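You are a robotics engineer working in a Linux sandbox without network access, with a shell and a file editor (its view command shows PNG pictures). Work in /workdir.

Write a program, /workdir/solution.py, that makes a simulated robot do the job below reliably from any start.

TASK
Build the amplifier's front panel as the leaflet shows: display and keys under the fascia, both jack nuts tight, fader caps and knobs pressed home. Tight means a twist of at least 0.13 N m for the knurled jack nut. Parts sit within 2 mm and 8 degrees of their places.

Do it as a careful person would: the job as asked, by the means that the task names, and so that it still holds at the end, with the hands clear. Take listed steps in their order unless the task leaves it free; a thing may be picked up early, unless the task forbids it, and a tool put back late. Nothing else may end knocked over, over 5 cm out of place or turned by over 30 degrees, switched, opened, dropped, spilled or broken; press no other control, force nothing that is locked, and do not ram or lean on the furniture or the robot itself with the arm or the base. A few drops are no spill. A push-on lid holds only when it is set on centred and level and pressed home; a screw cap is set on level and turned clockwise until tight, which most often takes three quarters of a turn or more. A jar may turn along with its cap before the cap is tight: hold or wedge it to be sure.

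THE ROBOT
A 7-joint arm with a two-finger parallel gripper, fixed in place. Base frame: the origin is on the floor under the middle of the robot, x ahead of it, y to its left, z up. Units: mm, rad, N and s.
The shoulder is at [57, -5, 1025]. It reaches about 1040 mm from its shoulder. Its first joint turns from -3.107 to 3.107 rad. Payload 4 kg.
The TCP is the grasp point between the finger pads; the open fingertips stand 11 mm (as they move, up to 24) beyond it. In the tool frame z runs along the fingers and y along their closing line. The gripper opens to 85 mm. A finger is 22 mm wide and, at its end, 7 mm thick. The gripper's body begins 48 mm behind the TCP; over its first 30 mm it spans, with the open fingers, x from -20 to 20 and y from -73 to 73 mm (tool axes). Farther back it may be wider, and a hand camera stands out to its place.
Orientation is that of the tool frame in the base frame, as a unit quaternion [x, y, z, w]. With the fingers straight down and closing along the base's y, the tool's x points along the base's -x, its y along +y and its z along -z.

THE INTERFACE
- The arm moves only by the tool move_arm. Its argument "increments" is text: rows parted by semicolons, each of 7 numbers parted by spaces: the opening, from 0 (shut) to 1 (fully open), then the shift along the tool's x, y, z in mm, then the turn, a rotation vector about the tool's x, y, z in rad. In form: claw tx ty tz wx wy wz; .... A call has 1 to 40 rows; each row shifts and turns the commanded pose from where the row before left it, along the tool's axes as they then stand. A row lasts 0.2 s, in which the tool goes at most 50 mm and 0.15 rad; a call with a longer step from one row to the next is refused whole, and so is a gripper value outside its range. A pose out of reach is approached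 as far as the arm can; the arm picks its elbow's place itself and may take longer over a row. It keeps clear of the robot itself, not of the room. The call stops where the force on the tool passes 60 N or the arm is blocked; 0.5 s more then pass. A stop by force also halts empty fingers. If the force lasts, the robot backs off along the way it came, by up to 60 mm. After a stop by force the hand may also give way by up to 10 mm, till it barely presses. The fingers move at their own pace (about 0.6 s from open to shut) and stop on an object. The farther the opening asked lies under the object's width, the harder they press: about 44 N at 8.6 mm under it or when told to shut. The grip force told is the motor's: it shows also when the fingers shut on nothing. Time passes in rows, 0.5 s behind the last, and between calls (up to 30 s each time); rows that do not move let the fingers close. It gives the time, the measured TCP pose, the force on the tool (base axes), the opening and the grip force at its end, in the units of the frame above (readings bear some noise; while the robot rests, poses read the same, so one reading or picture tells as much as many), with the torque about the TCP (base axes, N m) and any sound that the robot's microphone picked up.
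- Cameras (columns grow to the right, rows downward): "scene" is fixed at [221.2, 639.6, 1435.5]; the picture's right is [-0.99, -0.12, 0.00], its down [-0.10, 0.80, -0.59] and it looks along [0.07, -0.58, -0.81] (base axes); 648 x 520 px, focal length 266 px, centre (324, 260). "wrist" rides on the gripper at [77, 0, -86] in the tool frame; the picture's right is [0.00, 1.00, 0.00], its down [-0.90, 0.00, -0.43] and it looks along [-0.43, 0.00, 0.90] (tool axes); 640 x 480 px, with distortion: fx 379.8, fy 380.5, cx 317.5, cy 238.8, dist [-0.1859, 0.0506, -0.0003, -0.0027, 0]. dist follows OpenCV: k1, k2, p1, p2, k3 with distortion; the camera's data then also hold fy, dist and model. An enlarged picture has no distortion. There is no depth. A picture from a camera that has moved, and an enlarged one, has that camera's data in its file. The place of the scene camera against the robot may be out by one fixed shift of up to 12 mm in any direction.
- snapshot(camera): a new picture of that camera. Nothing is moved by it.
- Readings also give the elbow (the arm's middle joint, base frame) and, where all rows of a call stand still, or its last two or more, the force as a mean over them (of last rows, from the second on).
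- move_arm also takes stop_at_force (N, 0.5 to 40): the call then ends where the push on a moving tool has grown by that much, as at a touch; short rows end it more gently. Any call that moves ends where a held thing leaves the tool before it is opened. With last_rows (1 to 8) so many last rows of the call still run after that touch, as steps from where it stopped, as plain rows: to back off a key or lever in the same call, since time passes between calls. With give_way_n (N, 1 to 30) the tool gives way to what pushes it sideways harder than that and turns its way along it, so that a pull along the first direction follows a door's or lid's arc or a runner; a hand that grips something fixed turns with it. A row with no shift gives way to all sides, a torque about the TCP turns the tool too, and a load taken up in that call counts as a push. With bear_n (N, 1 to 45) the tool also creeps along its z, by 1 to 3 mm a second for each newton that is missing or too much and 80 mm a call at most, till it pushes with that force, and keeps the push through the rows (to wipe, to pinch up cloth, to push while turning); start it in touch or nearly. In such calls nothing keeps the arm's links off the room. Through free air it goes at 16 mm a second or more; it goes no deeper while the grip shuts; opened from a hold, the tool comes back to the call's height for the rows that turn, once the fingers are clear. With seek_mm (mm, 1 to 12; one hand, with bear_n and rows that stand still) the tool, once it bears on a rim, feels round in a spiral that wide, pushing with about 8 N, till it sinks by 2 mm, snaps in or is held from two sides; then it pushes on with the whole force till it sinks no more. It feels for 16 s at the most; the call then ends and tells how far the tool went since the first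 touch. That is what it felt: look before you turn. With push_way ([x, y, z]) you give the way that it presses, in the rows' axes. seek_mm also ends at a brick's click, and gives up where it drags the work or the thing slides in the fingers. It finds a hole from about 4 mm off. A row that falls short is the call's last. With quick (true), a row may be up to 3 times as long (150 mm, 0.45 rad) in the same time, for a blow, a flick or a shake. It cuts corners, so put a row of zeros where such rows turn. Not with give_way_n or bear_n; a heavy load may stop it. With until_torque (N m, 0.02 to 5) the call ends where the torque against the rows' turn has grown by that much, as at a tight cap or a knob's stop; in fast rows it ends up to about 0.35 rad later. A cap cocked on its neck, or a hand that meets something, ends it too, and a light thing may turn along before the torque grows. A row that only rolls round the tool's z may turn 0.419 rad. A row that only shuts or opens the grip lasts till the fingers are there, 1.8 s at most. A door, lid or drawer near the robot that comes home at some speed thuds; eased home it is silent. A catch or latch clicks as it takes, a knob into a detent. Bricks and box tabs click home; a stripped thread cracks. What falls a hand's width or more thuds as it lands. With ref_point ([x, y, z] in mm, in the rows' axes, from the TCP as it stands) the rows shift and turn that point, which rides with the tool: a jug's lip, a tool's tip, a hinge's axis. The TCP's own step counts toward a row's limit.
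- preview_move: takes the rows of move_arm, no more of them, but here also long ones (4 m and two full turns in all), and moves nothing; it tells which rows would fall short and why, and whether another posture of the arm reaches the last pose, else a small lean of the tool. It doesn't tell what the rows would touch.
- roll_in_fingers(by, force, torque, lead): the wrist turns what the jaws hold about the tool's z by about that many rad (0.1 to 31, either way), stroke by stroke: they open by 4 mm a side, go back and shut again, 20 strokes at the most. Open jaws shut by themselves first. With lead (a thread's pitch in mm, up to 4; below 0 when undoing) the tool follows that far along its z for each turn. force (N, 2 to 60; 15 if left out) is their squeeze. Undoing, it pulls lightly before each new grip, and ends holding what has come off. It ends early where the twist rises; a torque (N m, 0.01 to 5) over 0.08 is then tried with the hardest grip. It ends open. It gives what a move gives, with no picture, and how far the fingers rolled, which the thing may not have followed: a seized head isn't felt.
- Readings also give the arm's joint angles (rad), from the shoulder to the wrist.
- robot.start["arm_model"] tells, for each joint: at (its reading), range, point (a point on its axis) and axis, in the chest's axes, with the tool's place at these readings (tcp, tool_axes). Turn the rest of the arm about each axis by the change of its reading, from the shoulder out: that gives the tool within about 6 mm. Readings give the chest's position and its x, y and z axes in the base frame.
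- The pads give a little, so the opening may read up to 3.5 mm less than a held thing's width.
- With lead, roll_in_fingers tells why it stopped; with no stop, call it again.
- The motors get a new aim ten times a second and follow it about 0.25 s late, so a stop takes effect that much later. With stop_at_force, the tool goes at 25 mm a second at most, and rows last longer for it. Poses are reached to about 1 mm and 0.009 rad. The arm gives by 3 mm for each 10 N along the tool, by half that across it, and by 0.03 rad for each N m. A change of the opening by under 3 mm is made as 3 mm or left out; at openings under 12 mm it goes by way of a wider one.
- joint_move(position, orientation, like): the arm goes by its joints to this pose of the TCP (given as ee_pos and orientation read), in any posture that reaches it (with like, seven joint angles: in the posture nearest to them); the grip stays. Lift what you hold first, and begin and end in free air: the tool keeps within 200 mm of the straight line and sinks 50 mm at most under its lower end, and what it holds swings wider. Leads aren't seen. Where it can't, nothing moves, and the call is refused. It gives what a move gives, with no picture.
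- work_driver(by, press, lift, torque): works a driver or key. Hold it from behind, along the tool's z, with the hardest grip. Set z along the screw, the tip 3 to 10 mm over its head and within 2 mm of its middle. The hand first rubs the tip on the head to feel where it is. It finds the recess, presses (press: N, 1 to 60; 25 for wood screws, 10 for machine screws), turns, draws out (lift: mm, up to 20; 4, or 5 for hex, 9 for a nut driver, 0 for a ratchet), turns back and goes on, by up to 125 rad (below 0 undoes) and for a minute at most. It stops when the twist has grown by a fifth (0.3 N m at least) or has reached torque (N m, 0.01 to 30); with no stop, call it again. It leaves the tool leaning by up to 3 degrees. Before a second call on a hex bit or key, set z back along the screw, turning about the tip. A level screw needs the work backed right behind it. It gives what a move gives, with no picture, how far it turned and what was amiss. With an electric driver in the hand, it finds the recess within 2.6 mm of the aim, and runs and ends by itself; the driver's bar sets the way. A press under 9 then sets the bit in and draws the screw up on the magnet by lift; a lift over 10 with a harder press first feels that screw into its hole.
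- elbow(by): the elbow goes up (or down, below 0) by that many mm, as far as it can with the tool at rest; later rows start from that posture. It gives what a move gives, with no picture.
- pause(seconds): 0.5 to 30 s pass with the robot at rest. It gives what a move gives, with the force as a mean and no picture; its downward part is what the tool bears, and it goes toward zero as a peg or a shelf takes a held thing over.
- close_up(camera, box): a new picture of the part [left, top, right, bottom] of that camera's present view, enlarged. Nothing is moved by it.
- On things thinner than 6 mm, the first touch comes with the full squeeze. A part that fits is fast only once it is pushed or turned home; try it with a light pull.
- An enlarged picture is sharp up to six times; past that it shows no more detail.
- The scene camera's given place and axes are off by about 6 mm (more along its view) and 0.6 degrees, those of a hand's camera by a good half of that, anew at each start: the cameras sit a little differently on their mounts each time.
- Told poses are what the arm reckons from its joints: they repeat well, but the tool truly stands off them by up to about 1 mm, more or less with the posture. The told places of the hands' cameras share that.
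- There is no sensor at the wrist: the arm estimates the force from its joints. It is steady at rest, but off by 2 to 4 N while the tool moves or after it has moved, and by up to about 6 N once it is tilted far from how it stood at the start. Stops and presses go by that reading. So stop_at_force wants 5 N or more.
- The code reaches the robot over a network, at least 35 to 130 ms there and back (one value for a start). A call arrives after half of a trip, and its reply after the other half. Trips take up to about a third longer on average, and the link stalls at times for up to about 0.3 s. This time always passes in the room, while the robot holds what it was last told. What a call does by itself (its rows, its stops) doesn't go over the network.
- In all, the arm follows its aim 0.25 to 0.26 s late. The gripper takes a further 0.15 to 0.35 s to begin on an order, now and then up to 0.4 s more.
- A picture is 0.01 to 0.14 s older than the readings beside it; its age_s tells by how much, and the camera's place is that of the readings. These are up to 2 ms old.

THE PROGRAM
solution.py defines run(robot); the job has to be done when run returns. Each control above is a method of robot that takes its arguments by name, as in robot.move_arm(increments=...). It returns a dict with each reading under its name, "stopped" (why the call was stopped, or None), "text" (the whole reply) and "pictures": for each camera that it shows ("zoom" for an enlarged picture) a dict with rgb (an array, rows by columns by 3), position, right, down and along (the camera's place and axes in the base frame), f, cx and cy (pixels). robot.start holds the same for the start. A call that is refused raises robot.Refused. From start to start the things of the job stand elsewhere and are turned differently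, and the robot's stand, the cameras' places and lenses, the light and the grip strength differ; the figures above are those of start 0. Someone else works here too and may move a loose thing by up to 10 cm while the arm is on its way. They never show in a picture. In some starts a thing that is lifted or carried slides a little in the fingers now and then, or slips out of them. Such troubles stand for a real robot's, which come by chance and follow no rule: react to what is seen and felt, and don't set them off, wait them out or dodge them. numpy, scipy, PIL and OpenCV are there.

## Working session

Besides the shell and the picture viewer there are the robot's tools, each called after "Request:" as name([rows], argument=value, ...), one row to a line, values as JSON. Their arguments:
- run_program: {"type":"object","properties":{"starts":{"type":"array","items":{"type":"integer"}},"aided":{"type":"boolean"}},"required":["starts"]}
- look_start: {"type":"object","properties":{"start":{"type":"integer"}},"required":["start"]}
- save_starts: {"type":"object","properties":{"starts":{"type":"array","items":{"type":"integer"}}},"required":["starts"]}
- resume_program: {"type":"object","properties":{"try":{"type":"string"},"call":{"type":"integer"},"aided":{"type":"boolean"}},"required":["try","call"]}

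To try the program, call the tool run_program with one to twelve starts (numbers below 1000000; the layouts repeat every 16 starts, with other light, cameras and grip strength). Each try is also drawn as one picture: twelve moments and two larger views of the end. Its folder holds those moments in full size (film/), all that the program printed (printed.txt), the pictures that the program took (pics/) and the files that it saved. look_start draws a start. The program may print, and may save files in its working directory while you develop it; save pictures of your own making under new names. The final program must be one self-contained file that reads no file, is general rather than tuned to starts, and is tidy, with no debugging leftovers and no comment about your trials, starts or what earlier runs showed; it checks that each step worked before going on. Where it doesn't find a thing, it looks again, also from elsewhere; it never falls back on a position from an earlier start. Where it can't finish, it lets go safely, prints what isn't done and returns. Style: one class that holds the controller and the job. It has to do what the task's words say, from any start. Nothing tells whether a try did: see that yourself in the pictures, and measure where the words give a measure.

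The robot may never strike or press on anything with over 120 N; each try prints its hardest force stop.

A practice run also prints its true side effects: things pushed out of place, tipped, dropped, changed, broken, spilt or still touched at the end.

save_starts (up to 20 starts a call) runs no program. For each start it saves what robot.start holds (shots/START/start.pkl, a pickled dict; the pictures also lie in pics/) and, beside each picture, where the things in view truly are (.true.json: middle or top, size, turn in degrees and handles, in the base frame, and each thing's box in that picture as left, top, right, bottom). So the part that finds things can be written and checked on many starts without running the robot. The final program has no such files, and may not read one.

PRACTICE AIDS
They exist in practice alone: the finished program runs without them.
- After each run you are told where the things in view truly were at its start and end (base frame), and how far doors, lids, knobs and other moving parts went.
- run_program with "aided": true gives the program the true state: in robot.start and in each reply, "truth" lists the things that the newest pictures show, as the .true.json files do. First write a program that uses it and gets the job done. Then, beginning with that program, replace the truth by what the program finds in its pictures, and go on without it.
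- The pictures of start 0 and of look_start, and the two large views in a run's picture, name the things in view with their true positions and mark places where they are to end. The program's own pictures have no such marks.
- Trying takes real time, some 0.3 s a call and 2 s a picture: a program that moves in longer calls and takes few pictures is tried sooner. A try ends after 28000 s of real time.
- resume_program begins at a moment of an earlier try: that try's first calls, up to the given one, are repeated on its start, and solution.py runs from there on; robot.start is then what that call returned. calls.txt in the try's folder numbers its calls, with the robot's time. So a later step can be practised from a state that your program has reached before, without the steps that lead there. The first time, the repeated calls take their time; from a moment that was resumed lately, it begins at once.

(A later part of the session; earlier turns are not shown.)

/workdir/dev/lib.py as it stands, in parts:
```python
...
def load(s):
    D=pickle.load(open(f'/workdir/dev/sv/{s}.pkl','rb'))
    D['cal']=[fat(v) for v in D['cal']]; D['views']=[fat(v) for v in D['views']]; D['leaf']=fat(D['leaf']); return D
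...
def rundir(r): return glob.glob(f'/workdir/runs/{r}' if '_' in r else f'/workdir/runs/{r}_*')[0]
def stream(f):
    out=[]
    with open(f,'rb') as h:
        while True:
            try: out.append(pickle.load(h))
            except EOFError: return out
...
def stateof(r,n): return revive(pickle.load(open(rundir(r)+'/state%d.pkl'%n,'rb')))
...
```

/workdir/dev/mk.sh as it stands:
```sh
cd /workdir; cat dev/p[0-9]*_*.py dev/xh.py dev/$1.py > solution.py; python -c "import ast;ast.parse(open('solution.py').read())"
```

```bash
cd /workdir && cat dev/p3b_find.py dev/p3c_room.py
```

```text
def ground_at(x, y):
    """The height of what lies under a place of the panel frame."""
    for body in (FOAM, JOB_BOARD):
        low, high = body.corners[0].min(0), body.corners[0].max(0)
        if low[0] < x < high[0] and low[1] < y < high[1]:
            return high[2]
    return BENCH_TOP


def resting(kind, rest):
    """The part's pose when it is turned by rest and lies centred on the plane z = 0."""
    corners = carry(turn(*rest), np.vstack(kind.shape.corners))
    x, y, _ = (corners.min(0) + corners.max(0)) / 2
    return shift(-x, -y, -corners[:, 2].min()) @ turn(*rest)


def middle_of(thing):
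    return carry(thing.pose, thing.kind.middle * UP)


def board_blue(view, panel):
    """The job board's colour in a view."""
    rgb, clear = colours_at(view, plan_grid(panel, span(340, 5), span(150, 5) - 95, 0))
    blue = rgb[clear & (rgb[..., 2] > 1.05 * rgb[..., 0]) & (rgb[..., 2] > rgb[..., 1])]
    return np.median(blue, 0) if len(blue) > 50 else np.array([115, 138, 160], np.float32)


def plan_of(view, panel, covers):
    """The bench from above, and how much each place differs from its surroundings.

    covers are the hulls of the big things whose places are known.
    """
    plan = Record(cell=2.0, z=6.0, eye=carry(inverse(panel), view.camera[:3, 3]), panel=panel, blue=board_blue(view, panel))
    plan.xs, plan.ys = span(460, plan.cell), span(240, plan.cell) - 100
    points = plan_grid(panel, plan.xs, plan.ys, plan.z)
    plan.rgb, plan.clear = colours_at(view, points)
    bare = plan.clear.copy()
    bare[bare] = ~hidden(points[bare], view.camera[:3, 3], covers)
    rgb = np.log(np.where(bare[..., None], plan.rgb, plan.blue) + 20)
    gaps = []
    for axis in (0, 1):
        padded = np.pad(np.moveaxis(rgb, axis, 0), ((40, 40), (0, 0), (0, 0)), "reflect")
        usual = np.sort([padded[k:k + rgb.shape[axis]] for k in range(0, 81, 8)], 0)[5]
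        gaps.append(np.abs(rgb - np.moveaxis(usual, 0, axis)).max(2))
    plan.oddness = np.minimum(np.minimum(*gaps) / 0.35, 1) * bare
    return plan


def odd_spots(plan):
    """The places on the bench where a loose part may lie."""
    on_bench = (np.abs(plan.ys + 98) < 200)[:, None] & (np.abs(plan.xs) < 410)
    oddness = cv2.GaussianBlur(plan.oddness * on_bench, (0, 0), 2.5)
    spots = []
    while oddness.max() > 0.42 and len(spots) < 50:
        row, column = np.unravel_index(oddness.argmax(), oddness.shape)
        spots.append((plan.xs[column], plan.ys[row]))
        cv2.circle(oddness, (int(column), int(row)), 7, 0, -1)
    return spots


def appearance(kind, pose, plan):
    """The likeliest colour of a part at this pose, and how well the plan bears out such a part."""
    corners = np.vstack(kind.shape.corners)
    rays = carry(inverse(plan.panel) @ pose, corners) - plan.eye
    cells = ((plan.eye + rays * (plan.z - plan.eye[2]) / rays[:, 2:])[:, :2] - [plan.xs[0], plan.ys[0]]) / plan.cell
    whole, core = [cv2.fillConvexPoly(np.zeros(plan.clear.shape, np.uint8), cv2.convexHull(
        np.rint(share * cells + (1 - share) * cells.mean(0)).astype(np.int32)), 1) for share in (1.05, 0.75)]
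    red, green, blue = np.log((np.array(cv2.mean(plan.rgb, core)[:3]) + 10) / (plan.blue + 10))
    seen = np.array([red - green, blue - green, (red + green + blue) / 3])
    gaps = {name: np.linalg.norm((seen - COLOURS[name]) * [1, 1, 0.6]) for name in kind.colours}
    colour = min(gaps, key=gaps.get)
    return Record(colour=colour, match=math.exp(-(gaps[colour] / 0.45) ** 4), fill=cv2.mean(plan.oddness, core)[0],
                  whole=plan.clear[whole > 0].all())


def best_lying(kind, rest, spot, view, panel):
    """The best match, near a spot, of a part that lies in one of its ways."""
    limit, step = 14 if kind is VOLUME else 10, 2
    period = 2 * PI if rest[0] % PI or rest[1] else kind.symmetry
    centre = kind.middle * UP
    pose = panel @ shift(*spot, ground_at(*spot)) @ resting(kind, rest)
    turns = np.arange(0, period or 0.1, PI / 10)
    pose = search(kind.shape, spun(pose, turns, centre), grid(limit, step), [view], 0.6 * step, 60).pose
    turns = span(0.16, 0.053) if period else [0]
    return search(kind.shape, spun(pose, turns, centre), grid(step, step / 3), [view], 0.6)


def things_in(view, plan, thorough):
    """The loose parts that a wide view shows whole; if thorough, also those that have toppled."""
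    spots = odd_spots(plan)
    guesses, things = [], []
    for toppled in (False, True)[:1 + thorough]:
        for spot in spots:
            upright = plan.panel @ shift(*spot, ground_at(*spot))
            if any(thing.merit > 0.6 and within(thing, carry(upright, 6 * UP), 10) for thing in things):
                continue
            for kind in SMALL_KINDS:
                if appearance(kind, upright, plan).match < 0.02:
                    continue
                for rest in kind.rests if toppled else [UPRIGHT]:
                    found = best_lying(kind, rest, spot, view, plan.panel)
                    looks = appearance(kind, found.pose, plan)
                    merit = found.score * looks.match * min(1.0, looks.fill / 0.7)
                    guesses.append(Record(kind=kind, colour=looks.colour, pose=found.pose, whole=looks.whole,
                                          merit=merit * (0.8 if toppled else 1)))
            things = []
            for guess in sorted(guesses, key=lambda g: -g.merit):
                if guess.merit > 0.25 and not any(overlap(guess, thing) for thing in things):
                    things.append(guess)
    return [thing for thing in things if thing.whole]


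def refit(thing, view, slack=2.0):
    """The part's pose on the bench, measured again in a close view."""
    return fit(thing.kind.shape, thing.pose, [view], (slack, slack, 0.2, 0.01, 0.01, 0.05 * slack), (2, 1.5, 1, 0.7),
               frame=shift(*middle_of(thing)))


def identify(guess, view, plan):
    """The part that a close view shows where a guess lies, if any."""
    spot = carry(inverse(plan.panel), middle_of(guess))[:2]
    best = Record(merit=0.0)
    for toppled in (False, True):
        for kind in SMALL_KINDS:
            if appearance(kind, plan.panel @ shift(*spot, ground_at(*spot)), plan).match < 0.02:
                continue
            for rest in kind.rests if toppled else [UPRIGHT]:
                found = refit(Record(kind=kind, pose=best_lying(kind, rest, spot, view, plan.panel).pose), view)
                looks = appearance(kind, found.pose, plan)
                merit = found.support * min(1.0, looks.match / 0.6) * (0.92 if toppled else 1)
                note("    id", kind.name, looks.colour, rest, "%.2f %.2f" % (found.support, looks.match))  #D
                if merit > best.merit:
                    best = Record(kind=kind, colour=looks.colour, pose=found.pose, merit=merit)
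        if best.merit > 0.7:
            break
    return best if best.merit > 0.5 else None


def held_in(view, kind, held):
    """A part's pose in the hand: where it was taken, or where it has slid to between the pads."""
    pose = view.tool @ held
    pinch = rigid(view.tool[:3, :3], carry(pose, kind.pinch * UP))
    swings = [pinch @ turn(y=angle) @ inverse(pinch) @ pose for angle in span(0.4, 0.05)]
    slides = np.array(list(itertools.product(span(7, 0.7), [0], span(7, 0.7) + 3))) @ pinch[:3, :3].T
    slid = search(kind.shape, swings, slides, [view], 0.5).pose
    still = fit(kind.shape, pose, [view], (1, 0.7, 0.7, 0.02, 0.02, 0.02), (2, 1.5, 1, 0.7, 0.5), frame=pinch)
    slid = fit(kind.shape, slid, [view], (2, 0.7, 2, 0.02, 0.1, 0.02), (1.5, 1, 1, 0.7, 0.5), frame=pinch)
    note("  held", "%.2f" % still.support, six_of(inverse(pinch) @ still.pose @ inverse(pose) @ pinch) * S, "slid %.2f" % slid.support, six_of(inverse(pinch) @ slid.pose @ inverse(pose) @ pinch) * S)  #D
    found = slid if slid.support > still.support + 0.1 else still
    note("  SLID") if found is slid else None  #D
    keep("held", view, kind=kind.name, pose=found.pose, prior=pose)  #D
    return inverse(view.tool) @ found.pose if found.support > 0.35 else None


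def within(thing, point, margin):
    half = np.array(thing.kind.size) / 2
    return np.all(np.abs(carry(inverse(thing.pose), point) - half[2] * UP) < half + margin)


def overlap(a, b):
    return within(a, middle_of(b), 5) or within(b, middle_of(a), 5)


def mosaic(views, panel, xs, ys, z):
    """The bench from above, each place from the nearest view, scaled to the board's blue in it."""
    points = plan_grid(panel, xs, ys, z)
    colours, nearest = np.zeros(points.shape), np.full(points.shape[:2], np.inf)
    for view in views:
        rgb, clear = colours_at(view, points)
        distance = np.linalg.norm(points - view.camera[:3, 3], axis=2)
        clear &= distance < nearest
        colours[clear], nearest[clear] = (rgb[clear] + 10) / (board_blue(view, panel) + 10), distance[clear]
    x, y = np.meshgrid(xs, ys)
    return colours, np.isfinite(nearest) & (y > BENCH_EDGE) & ((abs(x) > 172) | (abs(y) > 56))


def slab(length, width, rim):
    def pattern(x, y):
        outside = np.maximum(abs(x) - length / 2, abs(y) - width / 2)
        return np.where(outside < 0, 1.0, np.where(outside < rim, -0.5, 0.0))
    return pattern


def rough_display(views, panel):
    """Where a dark grey slab lies."""
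    xs, ys = span(420, 2.0), span(220, 2.0) - 110
    colours, known = mosaic(views, panel, xs, ys, 4)
    red, green, blue = np.moveaxis(np.log(colours + 1e-3), -1, 0)
    tint = np.hypot(red - green - 0.12, blue - green + 0.14)
    grey = np.clip(np.minimum((0.15 - green) / 0.15, (0.11 - tint - 0.1 * green) / 0.04), -1, 1)
    grey = cv2.morphologyEx(np.where(known, grey, -1), cv2.MORPH_CLOSE, np.ones((5, 5))) * known
    found = best_match(grey * (abs(xs) < 386), xs, ys, slab(66, 24, 8), 46, np.radians(range(0, 180, 5)))
    x, y = found.pose[:2, 3]
    return panel @ found.pose @ shift(z=ground_at(x, y) - 4)


def rough_fascia(views, panel):
    """Where a big pale plate lies; which way round is left open."""
    xs, ys = span(420, 3.0), span(220, 3.0) - 110
    colours, known = mosaic(views, panel, xs, ys, PLATE)
    red, green, blue = np.moveaxis(np.log(colours + 1e-3), -1, 0)
    pale = np.clip(np.minimum((red - blue - 0.17) / 0.1, (green + 0.25) / 0.15), -1, 1)
    return panel @ best_match(pale * known, xs, ys, slab(320, 88, 14), 186, np.radians(range(0, 180, 2))).pose


def fascia_in(views, guess):
    """The fascia near a guess, the right way round."""
    fits = []
    for pose in spun(guess, (0, PI)):
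        rough = search(FASCIA, spun(pose, span(0.04, 0.01)), grid(12, 1.5), views, 1.5, 300)
        fits.append(fit(FASCIA, rough.pose, views, (3, 3, 2, 0.01, 0.01, 0.02), (3, 2, 1.5, 1)))
    return max(fits, key=lambda found: found.support)


def lettering(pose, views):
    """How much more green print shows on the display's left (its digits) and on its right (its unit)."""
    xs = span(27, 0.5)
    points = plan_grid(pose, xs, span(7, 0.5), 17.3)
    shares = []
    for view in views:
        if unit(view.camera[:3, 3] - points[0, 0]) @ pose[:3, 2] > 0.35:
            rgb, clear = colours_at(view, points)
            greenness = np.log((rgb[..., 1] + 10) / (rgb[..., 0] + 10))
            printed = (greenness > np.percentile(greenness, 30) + 0.15) * clear
            shares.append((printed[:, xs < -8].mean(), printed[:, xs > 8].mean()))
    return np.mean(shares, 0) if shares else None


def display_in(views, guess):
    """The display near a guess, however it lies."""
    centre = shift(z=DISPLAY.middle)
    tries = []
    for roll, pitch in itertools.product(np.arange(0, PI, PI / 10), span(0.4, 0.2)):
        poses = [guess @ centre @ turn(z=yaw) @ turn(y=pitch) @ turn(x=roll) @ inverse(centre) for yaw in span(0.3, 0.1)]
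        tries.append(search(DISPLAY_BODY, poses, grid(15, 3, span(9, 3)), views, 2.0, 50))
    fits = [fit(DISPLAY_BODY, rough.pose, views, (4, 4, 4, 0.2, 0.15, 0.1), (4, 3, 2, 1.5, 1))
            for rough in sorted(tries, key=lambda rough: -rough.score)[:8]]
    body = max(fits, key=lambda found: found.support).pose
    ways = [body @ centre @ turn(*flip) @ inverse(centre) for flip in ((0, 0, 0), (0, 0, PI), (PI, 0, 0), (0, PI, 0))]
    prints = [lettering(pose, views) for pose in ways]
    merits = [0.04 if shares is None else 2 * shares[0] - shares[1] for shares in prints]
    body = ways[int(np.argmax(merits))]
    fits = [fit(DISPLAY.shape, body @ centre @ turn(x=roll) @ inverse(centre), views, (1, 1, 1, 0.1, 0.03, 0.03),
                (1.5, 1, 0.8, 0.7), frame=body @ centre) for roll in span(0.18, 0.06)]
    return max(fits, key=lambda found: found.support)


# ---------------------------------------------------------------- room for the hand

@functools.lru_cache(None)
def hand_points(opening):
    """Points on the outside of the fingers, the gripper, its camera and the wrist, in the tool frame."""
    def block(xs, ys, zs, pitch):
        axes = [np.linspace(low, high, 1 + math.ceil(abs(high - low) / pitch)) for low, high in (xs, ys, zs)]
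        return np.array(list(itertools.product(*axes)))

    tip, half = tip_reach(opening), opening / 2
    blocks = [block((-40, 40), (-48, 48), (-300, -70), 40), block((40, 102), (-48, 48), (-125, -68), 16)]
    for side in (-1, 1):
        blocks += [block((-8, 8), (side * half, side * (half + 6.5)), (tip, tip), 2.5),
                   block((-11, 11), (side * half, side * (half + 6.5)), (tip - 2.5, tip - 2.5), 2.5),
                   block((-8, 8), (side * (half + 7), side * (half + 11)), (tip - 6, tip - 6), 2.5),
                   block((-8, 8), (side * (half + 13), side * (half + 13)), (tip - 30, tip - 10), 3),
                   block((-15, 15), (side * (half + 5), side * (half + 19)), (tip - 33, tip - 33), 4),
                   block((-20, 20), (side * half, side * (half + 33)), (-70, tip - 43), 8)]
    return np.vstack(blocks)


def height_map(panel, bodies):
    """The heights over the panel frame, on a 1 mm grid, of the bench and of (shape, pose) bodies on it."""
    room = Record(origin=np.array([-620, -520]), frame=inverse(panel))
    x, y = np.meshgrid(np.arange(1240) + room.origin[0], np.arange(840) + room.origin[1])
    heights = np.where(y < BENCH_EDGE - 10, -200, np.where(abs(x) > 420, 40, BENCH_TOP))
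    heights = np.where((y > 95) & (x > LEAFLET_LEFT), 3 * (y - 90), heights).astype(np.float32)
    bodies = [(JOB_BOARD, panel), (FOAM, panel), (BOARD, panel), *bodies]
    blocks = [carry(room.frame @ pose, corners) for shape, pose in bodies for corners in shape.corners]
    for corners in sorted(blocks, key=lambda corners: corners[:, 2].max()):
        outline = cv2.convexHull(np.rint(corners[:, :2] - room.origin).astype(np.int32))
        cv2.fillConvexPoly(heights, outline, float(corners[:, 2].max()))
    room.grown = {margin: cv2.dilate(heights, cv2.getStructuringElement(cv2.MORPH_ELLIPSE, (2 * margin + 1,) * 2))
                  for margin in (1, 3, 6)}
    return room


def crowding(room, pose, openings):
    """How close the hand comes to things at a pose; infinite if it would touch."""
    points = carry(room.frame @ pose, np.vstack([hand_points(opening) for opening in openings]))
    column, row = np.rint(points[:, :2] - room.origin).astype(int).clip(0, (1239, 839)).T
    gaps = [(points[:, 2] - heights[row, column]).min() for heights in room.grown.values()]
    return np.inf if gaps[0] < 1.0 else 0.5 * (gaps[1] < 1.0) + 0.1 * (gaps[2] < 1.0) + 0.2 * max(0.0, 2.5 - gaps[0])


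def alike(kind, pose):
    """All the poses in which the part looks the same."""
    return [pose @ turn(z=angle) for angle in np.arange(0, 2 * PI - 0.01, kind.symmetry or PI / 12)]


def grasps_of(kind):
    """The ways to take a part: poses of the tool in the part's frame."""
    for yaw in np.arange(0, (kind.symmetry or 0.1) - 0.01, PI / 2):
        width = kind.size[0] if round(yaw / (PI / 2)) % 2 else kind.size[1]
        for pitch, y in itertools.product(np.radians(range(-180, 180, 5)), span(5, 5) if width > 40 else [0]):
            pinch = shift(0, y, kind.middle + (kind.pinch - kind.middle) * math.cos(pitch)) @ pointing_down(yaw, pitch)
            for aside, depth in itertools.product(span(9, 3), (4, 2, 0)):
                yield Record(tool=pinch @ shift(aside, 0, depth - tip_reach(width)), width=width,
                             cost=0.02 * (4 - depth) ** 2 + 0.1 * (abs(aside) + abs(y)) + 0.005 * width)


def fascia_grasps():
    """The ways to take the fascia: by a post and the bar of a handle."""
    for x, y, yaw, pitch in itertools.product((-HANDLE_X, HANDLE_X), (-26, 26), (-PI / 2, PI / 2), span(0.3, 0.05)):
        tool = shift(x, y, 9) @ pointing_down(yaw, pitch) @ shift(z=-tip_reach(8))
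        yield Record(tool=tool, width=8, cost=0.2 * (y * yaw < 0))


def free_spots(room, radius):
    """The places on the job board that lie farthest from everything else."""
    bare = (np.abs(room.grown[1]) < 0.5).astype(np.uint8)
    bare[-room.origin[1] - 70:] = 0
    clearance = cv2.distanceTransform(bare, cv2.DIST_L2, 5)
    spots = []
    while len(spots) < 7 and clearance.max() > radius:
        row, column = np.unravel_index(clearance.argmax(), clearance.shape)
        spots.append(room.origin + (column, row))
        cv2.circle(clearance, (int(column), int(row)), 55, 0, -1)
    return spots
```

```bash
cd /workdir && ls runs | tail -30 && cat dev/lib.py && cat dev/brief.py && cat dev/res.py && python -c "
import pickle,numpy as np
np.set_printoptions(precision=3,suppress=True,linewidth=200)
d=pickle.load(open('shots/0/start.pkl','rb'))
print(d['arm_model'])
"; ls runs/020_start33 runs/020_start33/pics | head -40; free -m; df -h /workdir
```

```text
009_start22
009_start23
010_start21
011_start21
012_start21
013_start21
014_start20
014_start21
014_start25
015_start25
016_start16
016_start20
016_start25
017_start16
017_start25
017_start28
018_start25
019_start25
020_start32
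020_start33
020_start34
020_start35
020_start36
020_start37
020_start38
020_start39
020_start40
020_start42
020_start44
020_start47
import pickle,json,time,glob,os
exec(compile(''.join(open(_f).read() for _f in sorted(glob.glob('/workdir/dev/p[0-9]*_*.py'))+['/workdir/dev/xh.py']),'all','exec'))
def keep(*a,**k): pass
def note(*a,**k): print(*a,**k)
np.set_printoptions(precision=2, suppress=True, linewidth=200)
def fat(d):
    v=Record(**d); v.rgb=v.rgb.astype(np.float32); v.cache={}
    if v.hand and 'opening' not in d: v.hand=moved(finger_hulls(85,2),v.tool)
    return v
def load(s):
    D=pickle.load(open(f'/workdir/dev/sv/{s}.pkl','rb'))
    D['cal']=[fat(v) for v in D['cal']]; D['views']=[fat(v) for v in D['views']]; D['leaf']=fat(D['leaf']); return D
def draw(v,items,sc=1):
    im=cv2.resize(v.rgb.astype(np.uint8),None,fx=sc,fy=sc,interpolation=cv2.INTER_CUBIC)
    for shape,pose in items:
        e=visible_edges(shape,pose,v)
        for p in project(v,carry(pose,e[:,:3])):
            cv2.circle(im,(int(round((p[0]+.5)*sc*16-8)),int(round((p[1]+.5)*sc*16-8))),14,(255,0,255),-1,cv2.LINE_AA,4)
    return im
def save(f,im): cv2.imwrite(f,np.ascontiguousarray(im[...,::-1]).astype(np.uint8))
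def tile(ims,cols,size=None):
    ims=[cv2.resize(np.asarray(i,np.uint8),size,interpolation=cv2.INTER_AREA) if size else np.asarray(i,np.uint8) for i in ims]
    ims+=[np.zeros_like(ims[0])]*(-len(ims)%cols)
    return np.vstack([np.hstack(ims[i:i+cols]) for i in range(0,len(ims),cols)])
S=np.array([1,1,1,1e3,1e3,1e3])

def fit_dims(make,theta,views,poses,prior=1.0,slack=(1,1,1,.004,.004,.02),reaches=(1.5,1,.7,.5,.5),blockers=None,verbose=True):
    """poses: one per view, each free within slack"""
    theta=np.array(theta,float); th0=theta.copy(); slack=np.array(slack,float)+1e-9; X=np.zeros((len(views),6))
    for reach in reaches:
        sh=make(theta); M=[]
        for i,(v,P,x) in enumerate(zip(views,poses,X)):
            Q=P@motion(x*slack)
            ok=facing(sh.edges,carry(inverse(Q),v.camera[:3,3]))
            pts=carry(Q,sh.edges[:,:3])
            ok&=inside(v,project(v,pts),4)&~hidden(pts,v.camera[:3,3],moved(sh.hulls,Q)+v.hand+(blockers[i] if blockers else []))
            M.append((ok,match_edges(sh.edges[ok],Q,v,reach)))
        J=[]
        for j in range(len(theta)):
            for d in (1e-3,-1e-3):
                e=make(theta+d*np.eye(len(theta))[j]).edges
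                if len(e)==len(sh.edges): break
            J.append((e[:,:3]-sh.edges[:,:3])/d)
        J=np.array(J); n=len(theta)
        def res(z):
            pts=sh.edges[:,:3]+np.tensordot(z[:n]-theta,J,1); out=[]
            for v,P,x,(ok,m) in zip(views,poses,z[n:].reshape(-1,6),M):
                out.append(((project(v,carry(P@motion(x*slack),pts[ok]))-m.target)*m.across).sum(1)/m.scale*np.sqrt(m.weight)/(.3*reach))
            o=np.concatenate(out); o=np.sign(o)*np.sqrt(np.log1p(o*o))
            return np.concatenate([o,(z[:n]-th0)/prior,z[n:]])
        r=least_squares(res,np.r_[theta,X.ravel()],max_nfev=15)
        theta,X=r.x[:n],r.x[n:].reshape(-1,6)
    if verbose: print(theta,'median miss',np.median(abs(r.fun))*.3*reach)
    return theta,[P@motion(x*slack) for P,x in zip(poses,X)]

def rundir(r): return glob.glob(f'/workdir/runs/{r}' if '_' in r else f'/workdir/runs/{r}_*')[0]
def stream(f):
    out=[]
    with open(f,'rb') as h:
        while True:
            try: out.append(pickle.load(h))
            except EOFError: return out
def logof(r):
    L=stream(rundir(r)+'/log.pkl')
    for i,l in enumerate(L): l['view'].setdefault('n',i+1)
    return L
def viewof(r,l):
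    F=sorted(glob.glob(rundir(r)+'/pics/*.png'),key=lambda f:int(os.path.basename(f).split('_')[0]))
    f=F[l['view']['n']-1-int(open(rundir(r)+'/npics').read())]
    return Record(**l['view'],rgb=cv2.imread(f)[...,::-1].astype(np.float32),cache={})
def stateof(r,n): return revive(pickle.load(open(rundir(r)+'/state%d.pkl'%n,'rb')))
def truthat(r,call):
    T=stream(rundir(r)+'/truth.pkl'); return [t for c,ts in T if c==call for t in ts]
def pack(r,l):
    v=viewof(r,l); return {**l,'png':cv2.imencode('.png',v.rgb.astype(np.uint8))[1],'truth':truthat(r,l['view']['call']),'run':r}
def unpack(l): return Record(**l['view'],rgb=cv2.imdecode(l['png'],1).astype(np.float32),cache={})
def dataset(tag): return [l for f in sorted(glob.glob(f'/workdir/dev/ds/{tag}_*.pkl')) for l in pickle.load(open(f,'rb'))]
import sys,glob,re
# only the steps that were not plain, unless a second argument is given
for d in sorted(glob.glob(f'/workdir/runs/{sys.argv[1]}*')):
    print('####',d.split('/')[-1]); line=''; out=[]
    for l in open(d+'/notes.txt'):
        w=l.split()
        if not w: continue
        if w[0]=='==': out.append(line); line=' '.join(w[1:3])+' c'+w[w.index('call')+1]+':'
        elif w[0] in('take','held','display','seated'): line+=' '+w[0][0]+w[1].lstrip('0')
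        elif w[0]=='check': line+=' chk%s/%.1f'%(w[1].lstrip('0'),float(re.findall(r'-?[\d.]+',l.split('[')[1])[2]))
        elif w[0]=='panel' and float(w[1])<.6: line+=' PANEL'+w[1][1:]
        elif w[0]=='plan' and float(w[1])>2: line+=' plan'+w[1]
        elif w[0]=='grip': line+=' g'+w[1]
        elif w[0]=='push': e=l.split('|')[-1].split(); line+=' p'+e[-2].split(',')[-1]+'/'+e[-1].split(',')[-1]
        elif w[0]=='tight': line+=' T'+w[1]
        elif w[0]=='posture': line+=' ~'
        elif w[0] in('**','SLID','astray','no','!!'): line+=' ['+' '.join(w)[:(150 if w[0]=='**' else 50)]+']'
        elif w[0]=='stock': line+=' SURVEY'
    out.append(line)
    for l in out[1:]:
        if len(sys.argv)>2 or '[' in l or 'SURVEY' in l or 'PANEL' in l or l.count('chk')>1 or l.count(' p')>3 or l.count(' g')>1+('green' in l): print(l[:700])
import sys,glob,pickle,zlib,base64,os
r,n=sys.argv[1],int(sys.argv[2]); last=int(sys.argv[3]) if len(sys.argv)>3 else 99
raw=open(f'/workdir/runs/{r}/state{n}.pkl','rb').read()
open('/workdir/dev/xr.py','w').write(f"STATE={base64.b64encode(zlib.compress(raw))!r}\ndef run(robot):\n    b=resumed(robot,STATE); b.last={last}; b.build()\n")
os.system('sh /workdir/dev/mk.sh xr'); print('resume',r,'call',pickle.loads(raw)['calls'])
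{'at': [-0.57369, 0.40753, -1.1493, 1.45857, 0.37472, 1.51303, 2.57471], 'range': [[-3.05433, 3.05433], [-2.19911, 2.19911], [-3.05433, 3.05433], [0.03491, 2.53073], [-3.05433, 3.05433], [-2.04204, 2.04204], [-3.05433, 3.05433]], 'point': [[60.0, 0.0, -128.4], [57.1, -4.5, 0.0], [123.7, -55.1, 193.1], [190.6, -95.3, 388.6], [363.3, 21.2, 378.7], [452.5, 78.0, 372.5], [452.6, 77.6, 205.1]], 'axis': [[0.0, 0.0, 1.0], [0.5428, 0.8399, 0.0], [-0.3329, 0.2152, -0.9181], [-0.4815, 0.7984, 0.3617], [-0.8429, -0.5348, 0.0584], [-0.5359, 0.8443, -0.0039], [-0.0015, 0.0037, 1.0]], 'slides': [False, False, False, False, False, False, False], 'tcp': [452.8, 77.0, 63.0], 'tool_axes': [[-1.0, 0.0012, -0.0015], [0.0012, 1.0, -0.0037], [0.0015, -0.0037, -1.0]]}
runs/020_start33:
calls.txt
film
film.png
joints.txt
log.pkl
notes.txt
npics
pics
printed.txt
solution.py
state0.pkl
state1.pkl
state10.pkl
state11.pkl
state12.pkl
state13.pkl
state14.pkl
state15.pkl
state16.pkl
state17.pkl
state2.pkl
state3.pkl
state4.pkl
state5.pkl
state6.pkl
state7.pkl
state8.pkl
state9.pkl
truth.pkl

runs/020_start33/pics:
000_scene.json
000_scene.png
000_wrist.json
000_wrist.png
003_wrist.json
003_wrist.png
005_wrist.json
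005_wrist.png
               total        used        free      shared  buff/cache   available
Mem:            3984         355        3294          13         560        3629
Swap:              0           0           0
Filesystem      Size  Used Avail Use% Mounted on
/dev/vda        252G  2.7G   79G   4% /
```

```bash
cd /workdir && for s in 32 38 36; do echo "--- $s"; tail -n 22 runs/020_start$s/notes.txt | cut -c1-420; tail -n 5 runs/020_start$s/printed.txt | cut -c1-300; done
```

```text
--- 32
  no plan
  plan 4.23 66 lean 0.64 0.91 roll -0.00 0.16 tip [-0.    0.4  10.41] to [ 160.65 -226.53   10.62]
  take 0.49 [ 0.43  0.18 -0.04]
  grip 65.9 [-0.21 -0.   -0.05  0.    2.48 -0.  ] [-0.5, -1.7, 0.5]
  held 0.45 [ 0.58  0.26  0.11  1.06 -3.73 -2.49] slid 0.52 [  -0.95   -0.05    1.99   -4.39 -123.87    5.69]
  push -0.7,-0.3,2.6 F0,0,0 | -0.1,0.3,2.3 F-1,-0,4 | 0.1,0.2,2.2 F-1,-1,5
  posture [-0.29  0.16 -0.93 -0.02  0.55  0.07 -0.4 ]
  posture [-0.61  0.2  -0.87 -0.02 -0.29  0.02  0.34]
display 0.67 [ 160.99 -226.09   11.     30.81  109.43  109.56]
  no plan
  plan 2.10 66 lean 0.44 0.45 roll 0.08 2.03 tip [-0.   -3.63 10.38] to [ 225.08 -206.09    0.65]
  take 0.80 [-0.26 -0.31  0.04]
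  grip 65.9 [ 0.08 -0.   -0.38  0.    2.87  0.  ] [1.0, -3.2, 0.6]
  held 0.80 [ 0.26 -0.24  0.03 -1.38  4.11  3.19] slid 0.78 [ 0.21 -0.23  0.13 -1.12  8.31  3.1 ]
  push 0.0,0.2,2.8 F0,0,0 | 0.4,-0.5,0.0 F-0,-0,0 | 0.7,0.2,-0.2 F-1,-1,2 | 0.7,0.2,-0.2 F-0,0,6
  posture [-0.46  0.12 -0.67 -0.02 -0.57  0.07  0.59]
display 0.74 [ 225.66 -205.65    0.81   22.5   -38.69 -114.95]
  plan 3.44 66 lean 0.74 0.09 roll -1.83 0.12 tip [ 0.    0.   11.01] to [-74.   22.   28.4]
  take 0.74 [ 0.36 -0.42 -0.02]
  grip 65.9 [ 0.28 -0.   -0.22  0.    1.82  0.  ] [-2.7, -1.4, 0.1]
  posture [-0.39  0.26 -1.15 -0.02 -2.06 -2.38  2.62]
  posture [-0.6   0.34 -1.13 -0.02 -2.03 -1.75  2.3 ]
           ~~~~~~~~~~~~^^
Refused: it found no way there; nothing moved
--- 38
panel 0.83 [-12.79   0.67  -5.66  -1.44   5.32  -0.73]
cal 0.92 cal 0.93 cal 0.90 cal 0.97 cal 0.96 cal 0.95 cal 0.96 [331.9  528.61 748.82   0.     0.    -6.21] [-1.48 -3.43 -5.49 -0.02  7.44  4.79]
  posture [-0.6   0.03 -0.62 -0.01  0.08 -0.   -0.07]
fascia 0.99 [  -0.39 -129.72    0.53    0.01   -0.02   -0.03]
stock bra-jac(-300,-119)0.91 whi-key(-251,-40)0.88 red-key(-311,21)0.87 yel-key(-285,-34)0.87 bra-jac(-235,-119)0.84 gre-key(-210,20)0.81 blu-key(-260,22)0.77 bla-fad(-369,-228)0.35 bla-fad(-409,-14)0.28 bla-fad(-110,-224)0.87 bla-fad(1,-223)0.87 bla-fad(-54,-224)0.85 bla-fad(-177,-236)0.62 bla-fad(-197,-250)0.54 bla-fad(-218,-259)0.43 bla-fad(110,-225)0.88 red-ton(240,-145)0.86 bla-fad(55,-225)0.86 sil-vol(225,6)0.8
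== 0 display call 31 log 6 t 46.1 cpu 8
  posture [-0.51  0.1  -0.69 -0.02  0.62  0.17 -0.52]
  posture [-0.28  0.09 -0.67 -0.02  0.47  0.06 -0.27]
Stopped: it found no way there; nothing moved. Not done: display, blue key, green key, yellow key, white key, red key, fascia, nut 1, nut 2, fader cap 1, fader cap 2, fader cap 3, fader cap 4, fader cap 5, blue tone knob, green tone knob, red tone knob, volume knob.
--- 36
  panel 0.98 57 [-0.33  0.87  0.48 -0.23 -0.23  1.17]
  check 0.63 [-0.01 -0.03  0.3   0.89  0.22  0.11]
  ** call 732 move_arm stopped in row 3: the arm was blocked; the commanded pose is now the measured one w 0.0 [764.0, 204.7, 837.2]
  push 0.2,-1.1,8.5 F0,0,0 | 0.5,0.3,7.1 F-0,-0,0 | -0.3,0.3,5.4 F-1,-1,-1 | -0.0,-0.4,3.8 F-1,-1,1 | -0.0,-0.2,3.7 F-1,-1,3 | 0.0,-0.0,3.7 F-1,-2,5 | 0.0,-0.0,3.7 F-1,-3,7 | 0.0,-0.0,3.6 F-2,-5,12 | -0.0,-0.1,3.5 F-2,-6,16 | -0.6,-0.8,3.0 F-3,-7,20 | -0.6,-0.9,3.0 F-3,-7,24 | -0.7,-1.0,2.9 F-2,-6,28 | -0.7,-1.0,2.9 F-2,-6,32 | -0.7,-1.1,2.9 F-2,-6,36 | -0.8,-1.2,2.9 F-2,-5,40
  panel 1.00 59 [-0.32  1.16  0.52 -0.34 -0.22  1.39]
  check 0.72 [-0.   -0.03  0.79  0.84 -0.04 -0.31]
  ** call 755 move_arm stopped in row 3: the arm was blocked; the commanded pose is now the measured one w 0.0 [763.5, 205.1, 836.9]
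  push -0.3,-0.2,9.1 F0,0,0 | 0.5,-0.0,8.0 F-0,1,1 | -0.3,0.1,5.8 F-0,1,-0 | -0.3,0.3,4.0 F-1,1,2 | -0.3,0.4,3.9 F-1,0,4 | -0.2,0.1,3.8 F-1,0,6 | -0.2,0.2,3.7 F-2,-1,11 | -0.2,-0.0,3.2 F-3,-3,16 | -0.5,-0.3,2.9 F-3,-3,20 | -0.6,-0.4,2.9 F-3,-4,24 | -1.1,-0.6,2.7 F-3,-3,27 | -1.1,-0.6,2.6 F-4,-5,32 | -1.1,-0.7,2.7 F-3,-4,35 | -1.1,-0.7,2.6 F-3,-6,40
  panel 0.98 58 [-0.15  1.29  0.39 -0.34 -0.1   1.34]
  check 0.67 [-0.08 -0.06  1.17  1.54 -1.25  0.7 ]
  ** call 779 move_arm stopped in row 3: the arm was blocked; the commanded pose is now the measured one w 0.0 [764.1, 204.8, 836.9]
  push 0.0,0.4,9.3 F0,0,0 | -0.1,0.4,7.1 F-0,-0,0 | -0.1,0.5,5.5 F-0,-1,0 | 0.3,0.0,3.9 F-1,-1,0 | 0.0,-0.0,3.7 F0,-0,3 | -0.0,0.1,3.6 F-0,-1,5 | -0.1,0.1,3.5 F-0,-1,7 | 0.1,0.4,3.4 F-1,-3,12 | -0.2,-0.2,3.0 F-1,-4,16 | -0.2,-0.3,2.9 F-2,-5,20 | -0.3,-0.4,2.8 F-2,-6,25 | -0.3,-0.5,2.8 F-2,-5,28 | -0.4,-0.6,2.7 F-2,-6,31 | -0.3,-0.7,2.6 F-1,-6,36 | -0.6,-0.7,2.7 F-1,-6,40
  panel 0.98 58 [-0.11  1.38  0.35 -0.33 -0.01  1.41]
  check 0.67 [-0.04 -0.06  0.78  1.45 -0.33  0.52]
  ** call 804 move_arm stopped in row 3: the arm was blocked; the commanded pose is now the measured one w 0.0 [764.5, 204.9, 836.9]
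  push 0.7,-0.3,9.3 F0,0,0 | -0.4,-0.2,7.0 F0,-1,-0 | -0.2,-0.0,5.9 F1,-0,-0 | -0.2,-0.0,4.0 F0,-1,0 | 0.3,0.7,3.9 F1,-1,3 | 0.3,0.3,3.7 F0,-1,5 | 0.1,0.7,3.7 F0,-1,7 | 0.2,0.6,3.6 F-1,-3,12 | -0.3,-0.1,2.9 F-2,-4,15 | -0.6,-0.5,2.6 F-1,-4,19 | -0.6,-0.5,2.6 F-2,-6,24 | -0.6,-0.5,2.6 F-2,-6,27 | -0.6,-0.4,2.8 F-2,-7,32 | -0.6,-0.5,2.8 F-1,-6,35 | -0.6,-0.6,2.7 F-2,-6,39
  panel 0.92 56 [-0.02  1.7   0.45 -0.56 -0.17  1.39]
  check 0.63 [-0.07 -0.01  1.35  0.68 -0.95  0.39]
  ** call 825 move_arm stopped in row 3: the arm was blocked; the commanded pose is now the measured one w 0.0 [764.4, 204.8, 836.9]
  push -0.1,0.3,9.5 F0,0,0 | -0.1,0.4,7.2 F0,0,0 | 0.3,0.2,5.4 F0,1,0 | 0.1,0.2,3.8 F0,0,2 | 0.1,-0.2,3.6 F1,-0,4 | 0.1,0.4,3.6 F0,-0,6 | 0.0,0.3,3.5 F-0,-1,10 | -0.3,-0.2,3.2 F-1,-4,15 | -0.4,-0.4,3.1 F-1,-4,19 | -0.4,-0.4,3.0 F-1,-6,24 | -0.4,-0.5,3.0 F-1,-6,28 | -0.4,-0.7,3.0 F-1,-5,31 | -0.4,-0.7,2.9 F-2,-7,36 | -0.5,-0.7,2.9 F-1,-5,39
  panel 0.94 58 [-0.12  1.69  0.37 -0.4  -0.01  1.59]
  check 0.53 [-0.02 -0.04  0.78  1.21 -0.38  0.57]
Stopped: the volume knob did not snap home. Not done: volume knob.
```

```bash
cd /workdir && python - <<'E'
exec(open('dev/lib.py').read())
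for r in ('020_start36','020_start33','020_start40','020_start42'):
    T=stream(rundir(r)+'/truth.pkl')
    print(r, stateof(r,17).panel[2,3])
    last=None
    for c,ts in T:
        for t in ts:
            if 'volume' in t['name'] and 'knob' in t['name']:
                k=tuple(np.round(t['centre'],1))
                if k!=last: print(c,t['name'],t['centre'],t.get('yaw'),{a:b for a,b in t.items() if a not in('name','centre','yaw','box')}); last=k
    print([ (t['name'],t['centre'][2]) for t in T[-1][1]])
E
grep -n -A14 "== 17" runs/020_start36/notes.txt | cut -c1-600
```

```text
020_start36 749.189219191747
[('fascia plate', 802.0), ('display module', 783.0), ('key cap', 787.0), ('key cap', 787.0), ('key cap', 787.0), ('key cap', 787.0), ('key cap', 787.0), ('knurled jack nut', 792.0), ('knurled jack nut', 792.0), ('fader cap', 796.0), ('fader cap', 796.0), ('fader cap', 796.0), ('fader cap', 796.0), ('fader cap', 796.0), ('tone knob', 799.0), ('tone knob', 799.0)]
020_start33 749.2018244695352
8 volume knob [828.0, 196.0, 759.0] -40.0 {'size': [32.0, 32.0, 20.0], 'tilt': 0, 'foot_top_z': [749.0, 769.0]}
308 volume knob [828.0, 195.0, 759.0] -40.0 {'size': [32.0, 32.0, 20.0], 'tilt': 0, 'foot_top_z': [749.0, 769.0]}
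370 volume knob [829.0, 195.0, 759.0] -40.0 {'size': [32.0, 32.0, 20.0], 'tilt': 0, 'foot_top_z': [749.0, 769.0]}
552 volume knob [829.0, 196.0, 759.0] -40.0 {'size': [32.0, 32.0, 20.0], 'tilt': 0, 'foot_top_z': [749.0, 769.0]}
673 volume knob [725.0, 279.0, 831.0] -54.0 {'size': [32.0, 32.0, 20.0], 'tilt': 0, 'foot_top_z': [821.0, 841.0]}
674 volume knob [725.0, 279.0, 830.0] -54.0 {'size': [32.0, 32.0, 20.0], 'tilt': 0, 'foot_top_z': [820.0, 841.0]}
693 volume knob [727.0, 281.0, 801.0] -54.0 {'size': [32.0, 32.0, 20.0], 'tilt': 0, 'foot_top_z': [791.0, 811.0]}
714 volume knob [726.0, 280.0, 800.0] -55.0 {'size': [32.0, 32.0, 20.0], 'tilt': 0, 'foot_top_z': [790.0, 810.0]}
[('fascia plate', 802.0), ('display module', 783.0), ('knurled jack nut', 792.0), ('fader cap', 796.0), ('fader cap', 796.0), ('fader cap', 796.0), ('tone knob', 799.0), ('tone knob', 799.0), ('tone knob', 799.0), ('volume knob', 800.0), ('control board', 776.0), ('blue job board', 749.0), ('front panel leaflet', 873.0), ('green signal lead', 742.0), ('green signal plug', 746.0), ('green signal plug', 746.0)]
020_start40 748.6381193240412
[('fascia plate', 802.0), ('display module', 783.0), ('key cap', 787.0), ('key cap', 787.0), ('key cap', 787.0), ('key cap', 787.0), ('key cap', 787.0), ('knurled jack nut', 792.0), ('knurled jack nut', 792.0), ('fader cap', 796.0), ('fader cap', 796.0), ('fader cap', 796.0), ('fader cap', 796.0), ('fader cap', 796.0), ('tone knob', 799.0), ('tone knob', 799.0)]
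020_start42 748.3489727943945
4 volume knob [496.0, -589.0, 759.0] -96.0 {'size': [32.0, 32.0, 20.0], 'tilt': 0, 'foot_top_z': [749.0, 769.0]}
300 volume knob [496.0, -588.0, 759.0] -96.0 {'size': [32.0, 32.0, 20.0], 'tilt': 0, 'foot_top_z': [749.0, 769.0]}
309 volume knob [496.0, -589.0, 759.0] -96.0 {'size': [32.0, 32.0, 20.0], 'tilt': 0, 'foot_top_z': [749.0, 769.0]}
644 volume knob [509.0, -456.0, 830.0] -95.0 {'size': [32.0, 32.0, 20.0], 'tilt': 0, 'foot_top_z': [820.0, 840.0]}
667 volume knob [509.0, -456.0, 800.0] -95.0 {'size': [32.0, 32.0, 20.0], 'tilt': 0, 'foot_top_z': [790.0, 810.0]}
[('fascia plate', 802.0), ('display module', 783.0), ('key cap', 787.0), ('key cap', 787.0), ('key cap', 787.0), ('key cap', 787.0), ('key cap', 787.0), ('knurled jack nut', 792.0), ('knurled jack nut', 792.0), ('fader cap', 796.0), ('fader cap', 796.0), ('fader cap', 796.0), ('tone knob', 799.0), ('tone knob', 799.0), ('tone knob', 799.0), ('volume knob', 800.0)]
350:== 17 volume knob call 673 log 135 t 1208.3 cpu 51
351-    id key cap white (0, 0, 0) 0.28 1.00
352-    id jack nut brass (0, 0, 0) 0.17 0.11
353-    id fader cap black (0, 0, 0) 0.19 0.19
354-    id volume knob silver (0, 0, 0) 0.67 0.98
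355-    id key cap white (1.66, 0, 0) 0.28 0.99
356-    id key cap white (3.141592653589793, 0, 0) 0.22 1.00
357-    id jack nut brass (1.5707963267948966, 0, 0) 0.25 0.07
358-    id fader cap black (1.5707963267948966, 0, 0) 0.27 0.33
359-    id fader cap black (0, 1.5707963267948966, 0) 0.25 0.60
360-    id fader cap black (3.141592653589793, 0, 0) 0.26 0.11
361-    id volume knob silver (1.5707963267948966, 0, 0) 0.25 0.98
362-    id volume knob silver (3.141592653589793, 0, 0) 0.55 0.98
363-  plan 1.28 32 lean 0.35 0.35 roll 0.09 -0.95 tip [-1.37  0.    7.18] to [112.  19.  40.]
364-  take 0.76 [-0.07  0.31  0.  ]
```

```bash
cd /workdir && python - <<'E'
exec(open('dev/lib.py').read())
for r in ('020_start36','020_start40'):
    T=stream(rundir(r)+'/truth.pkl')
    print(r, len(T), sorted({t['name'] for c,ts in T for t in ts}))
    print([(t['name'],t['centre'],t['size']) for t in T[-2][1] if 'knob' in t['name']])
E
grep -n -A32 "== 17" runs/020_start36/notes.txt | tail -18 | cut -c1-700; cat runs/020_start36/printed.txt | tail -30 | cut -c1-300
```

```text
020_start36 141 ['display module', 'fader cap', 'fascia plate', 'key cap', 'knurled jack nut', 'tone knob']
[('tone knob', [679.0, 242.0, 799.0], [18.0, 18.0, 19.0]), ('tone knob', [699.0, 220.0, 799.0], [18.0, 18.0, 19.0])]
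020_start40 133 ['display module', 'fader cap', 'fascia plate', 'key cap', 'knurled jack nut', 'tone knob']
[('tone knob', [551.0, -200.0, 799.0], [18.0, 18.0, 19.0]), ('tone knob', [554.0, -230.0, 799.0], [18.0, 18.0, 19.0])]
365-  grip 31.5 [ 0.5  -0.   -0.78 -0.    3.41 -0.  ] [-0.1, 1.3, -1.1]
366-  held 0.52 [-0.11  0.   -0.04 -0.59 -0.16  0.38] slid 0.66 [-0.62  0.16  0.53 -0.92  1.    1.15]
367-  SLID
368-  panel 0.89 49 [-0.04  1.29  0.25 -0.21 -0.26  0.97]
369-  push 0.5,-0.0,17.6 F0,0,0 | -0.2,0.4,15.5 F0,-0,0 | 0.2,-0.5,13.1 F1,0,-0 | 0.1,-0.1,11.3 F0,0,-0
370-  push 0.1,-0.1,11.3 F0,0,-0 | 0.1,-0.3,10.3 F0,0,0 | 0.1,-0.1,7.4 F-0,0,0 | -0.1,-0.1,5.4 F0,-0,0 | -0.1,-0.2,4.6 F0,-1,0 | -0.1,0.1,1.8 F1,-2,0 | -0.1,0.1,1.7 F1,-4,2 | -0.0,0.2,0.8 F1,-4,3 | -0.1,0.2,0.8 F0,-5,5 | -0.2,0.2,0.8 F-1,-6,10 | -0.1,0.1,0.7 F-1,-6,14 | -0.2,0.0,0.6 F-1,-7,18 | -0.2,-0.1,0.6 F-0,-4,18 | -0.2,-0.1,0.5 F-1,-4,20
371-  panel 0.98 57 [-0.33  0.87  0.48 -0.23 -0.23  1.17]
372-  check 0.63 [-0.01 -0.03  0.3   0.89  0.22  0.11]
373-  ** call 732 move_arm stopped in row 3: the arm was blocked; the commanded pose is now the measured one w 0.0 [764.0, 204.7, 837.2]
374-  push 0.2,-1.1,8.5 F0,0,0 | 0.5,0.3,7.1 F-0,-0,0 | -0.3,0.3,5.4 F-1,-1,-1 | -0.0,-0.4,3.8 F-1,-1,1 | -0.0,-0.2,3.7 F-1,-1,3 | 0.0,-0.0,3.7 F-1,-2,5 | 0.0,-0.0,3.7 F-1,-3,7 | 0.0,-0.0,3.6 F-2,-5,12 | -0.0,-0.1,3.5 F-2,-6,16 | -0.6,-0.8,3.0 F-3,-7,20 | -0.6,-0.9,3.0 F-3,-7,24 | -0.7,-1.0,2.9 F-2,-6,28 | -0.7,-1.0,2.9 F-2,-6,32 | -0.7,-1.1,2.9 F-2,-6,36 | -0.8,-1.2,2.9 F-2,-5,40
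375-  panel 1.00 59 [-0.32  1.16  0.52 -0.34 -0.22  1.39]
376-  check 0.72 [-0.   -0.03  0.79  0.84 -0.04 -0.31]
377-  ** call 755 move_arm stopped in row 3: the arm was blocked; the commanded pose is now the measured one w 0.0 [763.5, 205.1, 836.9]
378-  push -0.3,-0.2,9.1 F0,0,0 | 0.5,-0.0,8.0 F-0,1,1 | -0.3,0.1,5.8 F-0,1,-0 | -0.3,0.3,4.0 F-1,1,2 | -0.3,0.4,3.9 F-1,0,4 | -0.2,0.1,3.8 F-1,0,6 | -0.2,0.2,3.7 F-2,-1,11 | -0.2,-0.0,3.2 F-3,-3,16 | -0.5,-0.3,2.9 F-3,-3,20 | -0.6,-0.4,2.9 F-3,-4,24 | -1.1,-0.6,2.7 F-3,-3,27 | -1.1,-0.6,2.6 F-4,-5,32 | -1.1,-0.7,2.7 F-3,-4,35 | -1.1,-0.7,2.6 F-3,-6,40
379-  panel 0.98 58 [-0.15  1.29  0.39 -0.34 -0.1   1.34]
380-  check 0.67 [-0.08 -0.06  1.17  1.54 -1.25  0.7 ]
381-  ** call 779 move_arm stopped in row 3: the arm was blocked; the commanded pose is now the measured one w 0.0 [764.1, 204.8, 836.9]
382-  push 0.0,0.4,9.3 F0,0,0 | -0.1,0.4,7.1 F-0,-0,0 | -0.1,0.5,5.5 F-0,-1,0 | 0.3,0.0,3.9 F-1,-1,0 | 0.0,-0.0,3.7 F0,-0,3 | -0.0,0.1,3.6 F-0,-1,5 | -0.1,0.1,3.5 F-0,-1,7 | 0.1,0.4,3.4 F-1,-3,12 | -0.2,-0.2,3.0 F-1,-4,16 | -0.2,-0.3,2.9 F-2,-5,20 | -0.3,-0.4,2.8 F-2,-6,25 | -0.3,-0.5,2.8 F-2,-5,28 | -0.4,-0.6,2.7 F-2,-6,31 | -0.3,-0.7,2.6 F-1,-6,36 | -0.6,-0.7,2.7 F-1,-6,40
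Stopped: the volume knob did not snap home. Not done: volume knob.
```

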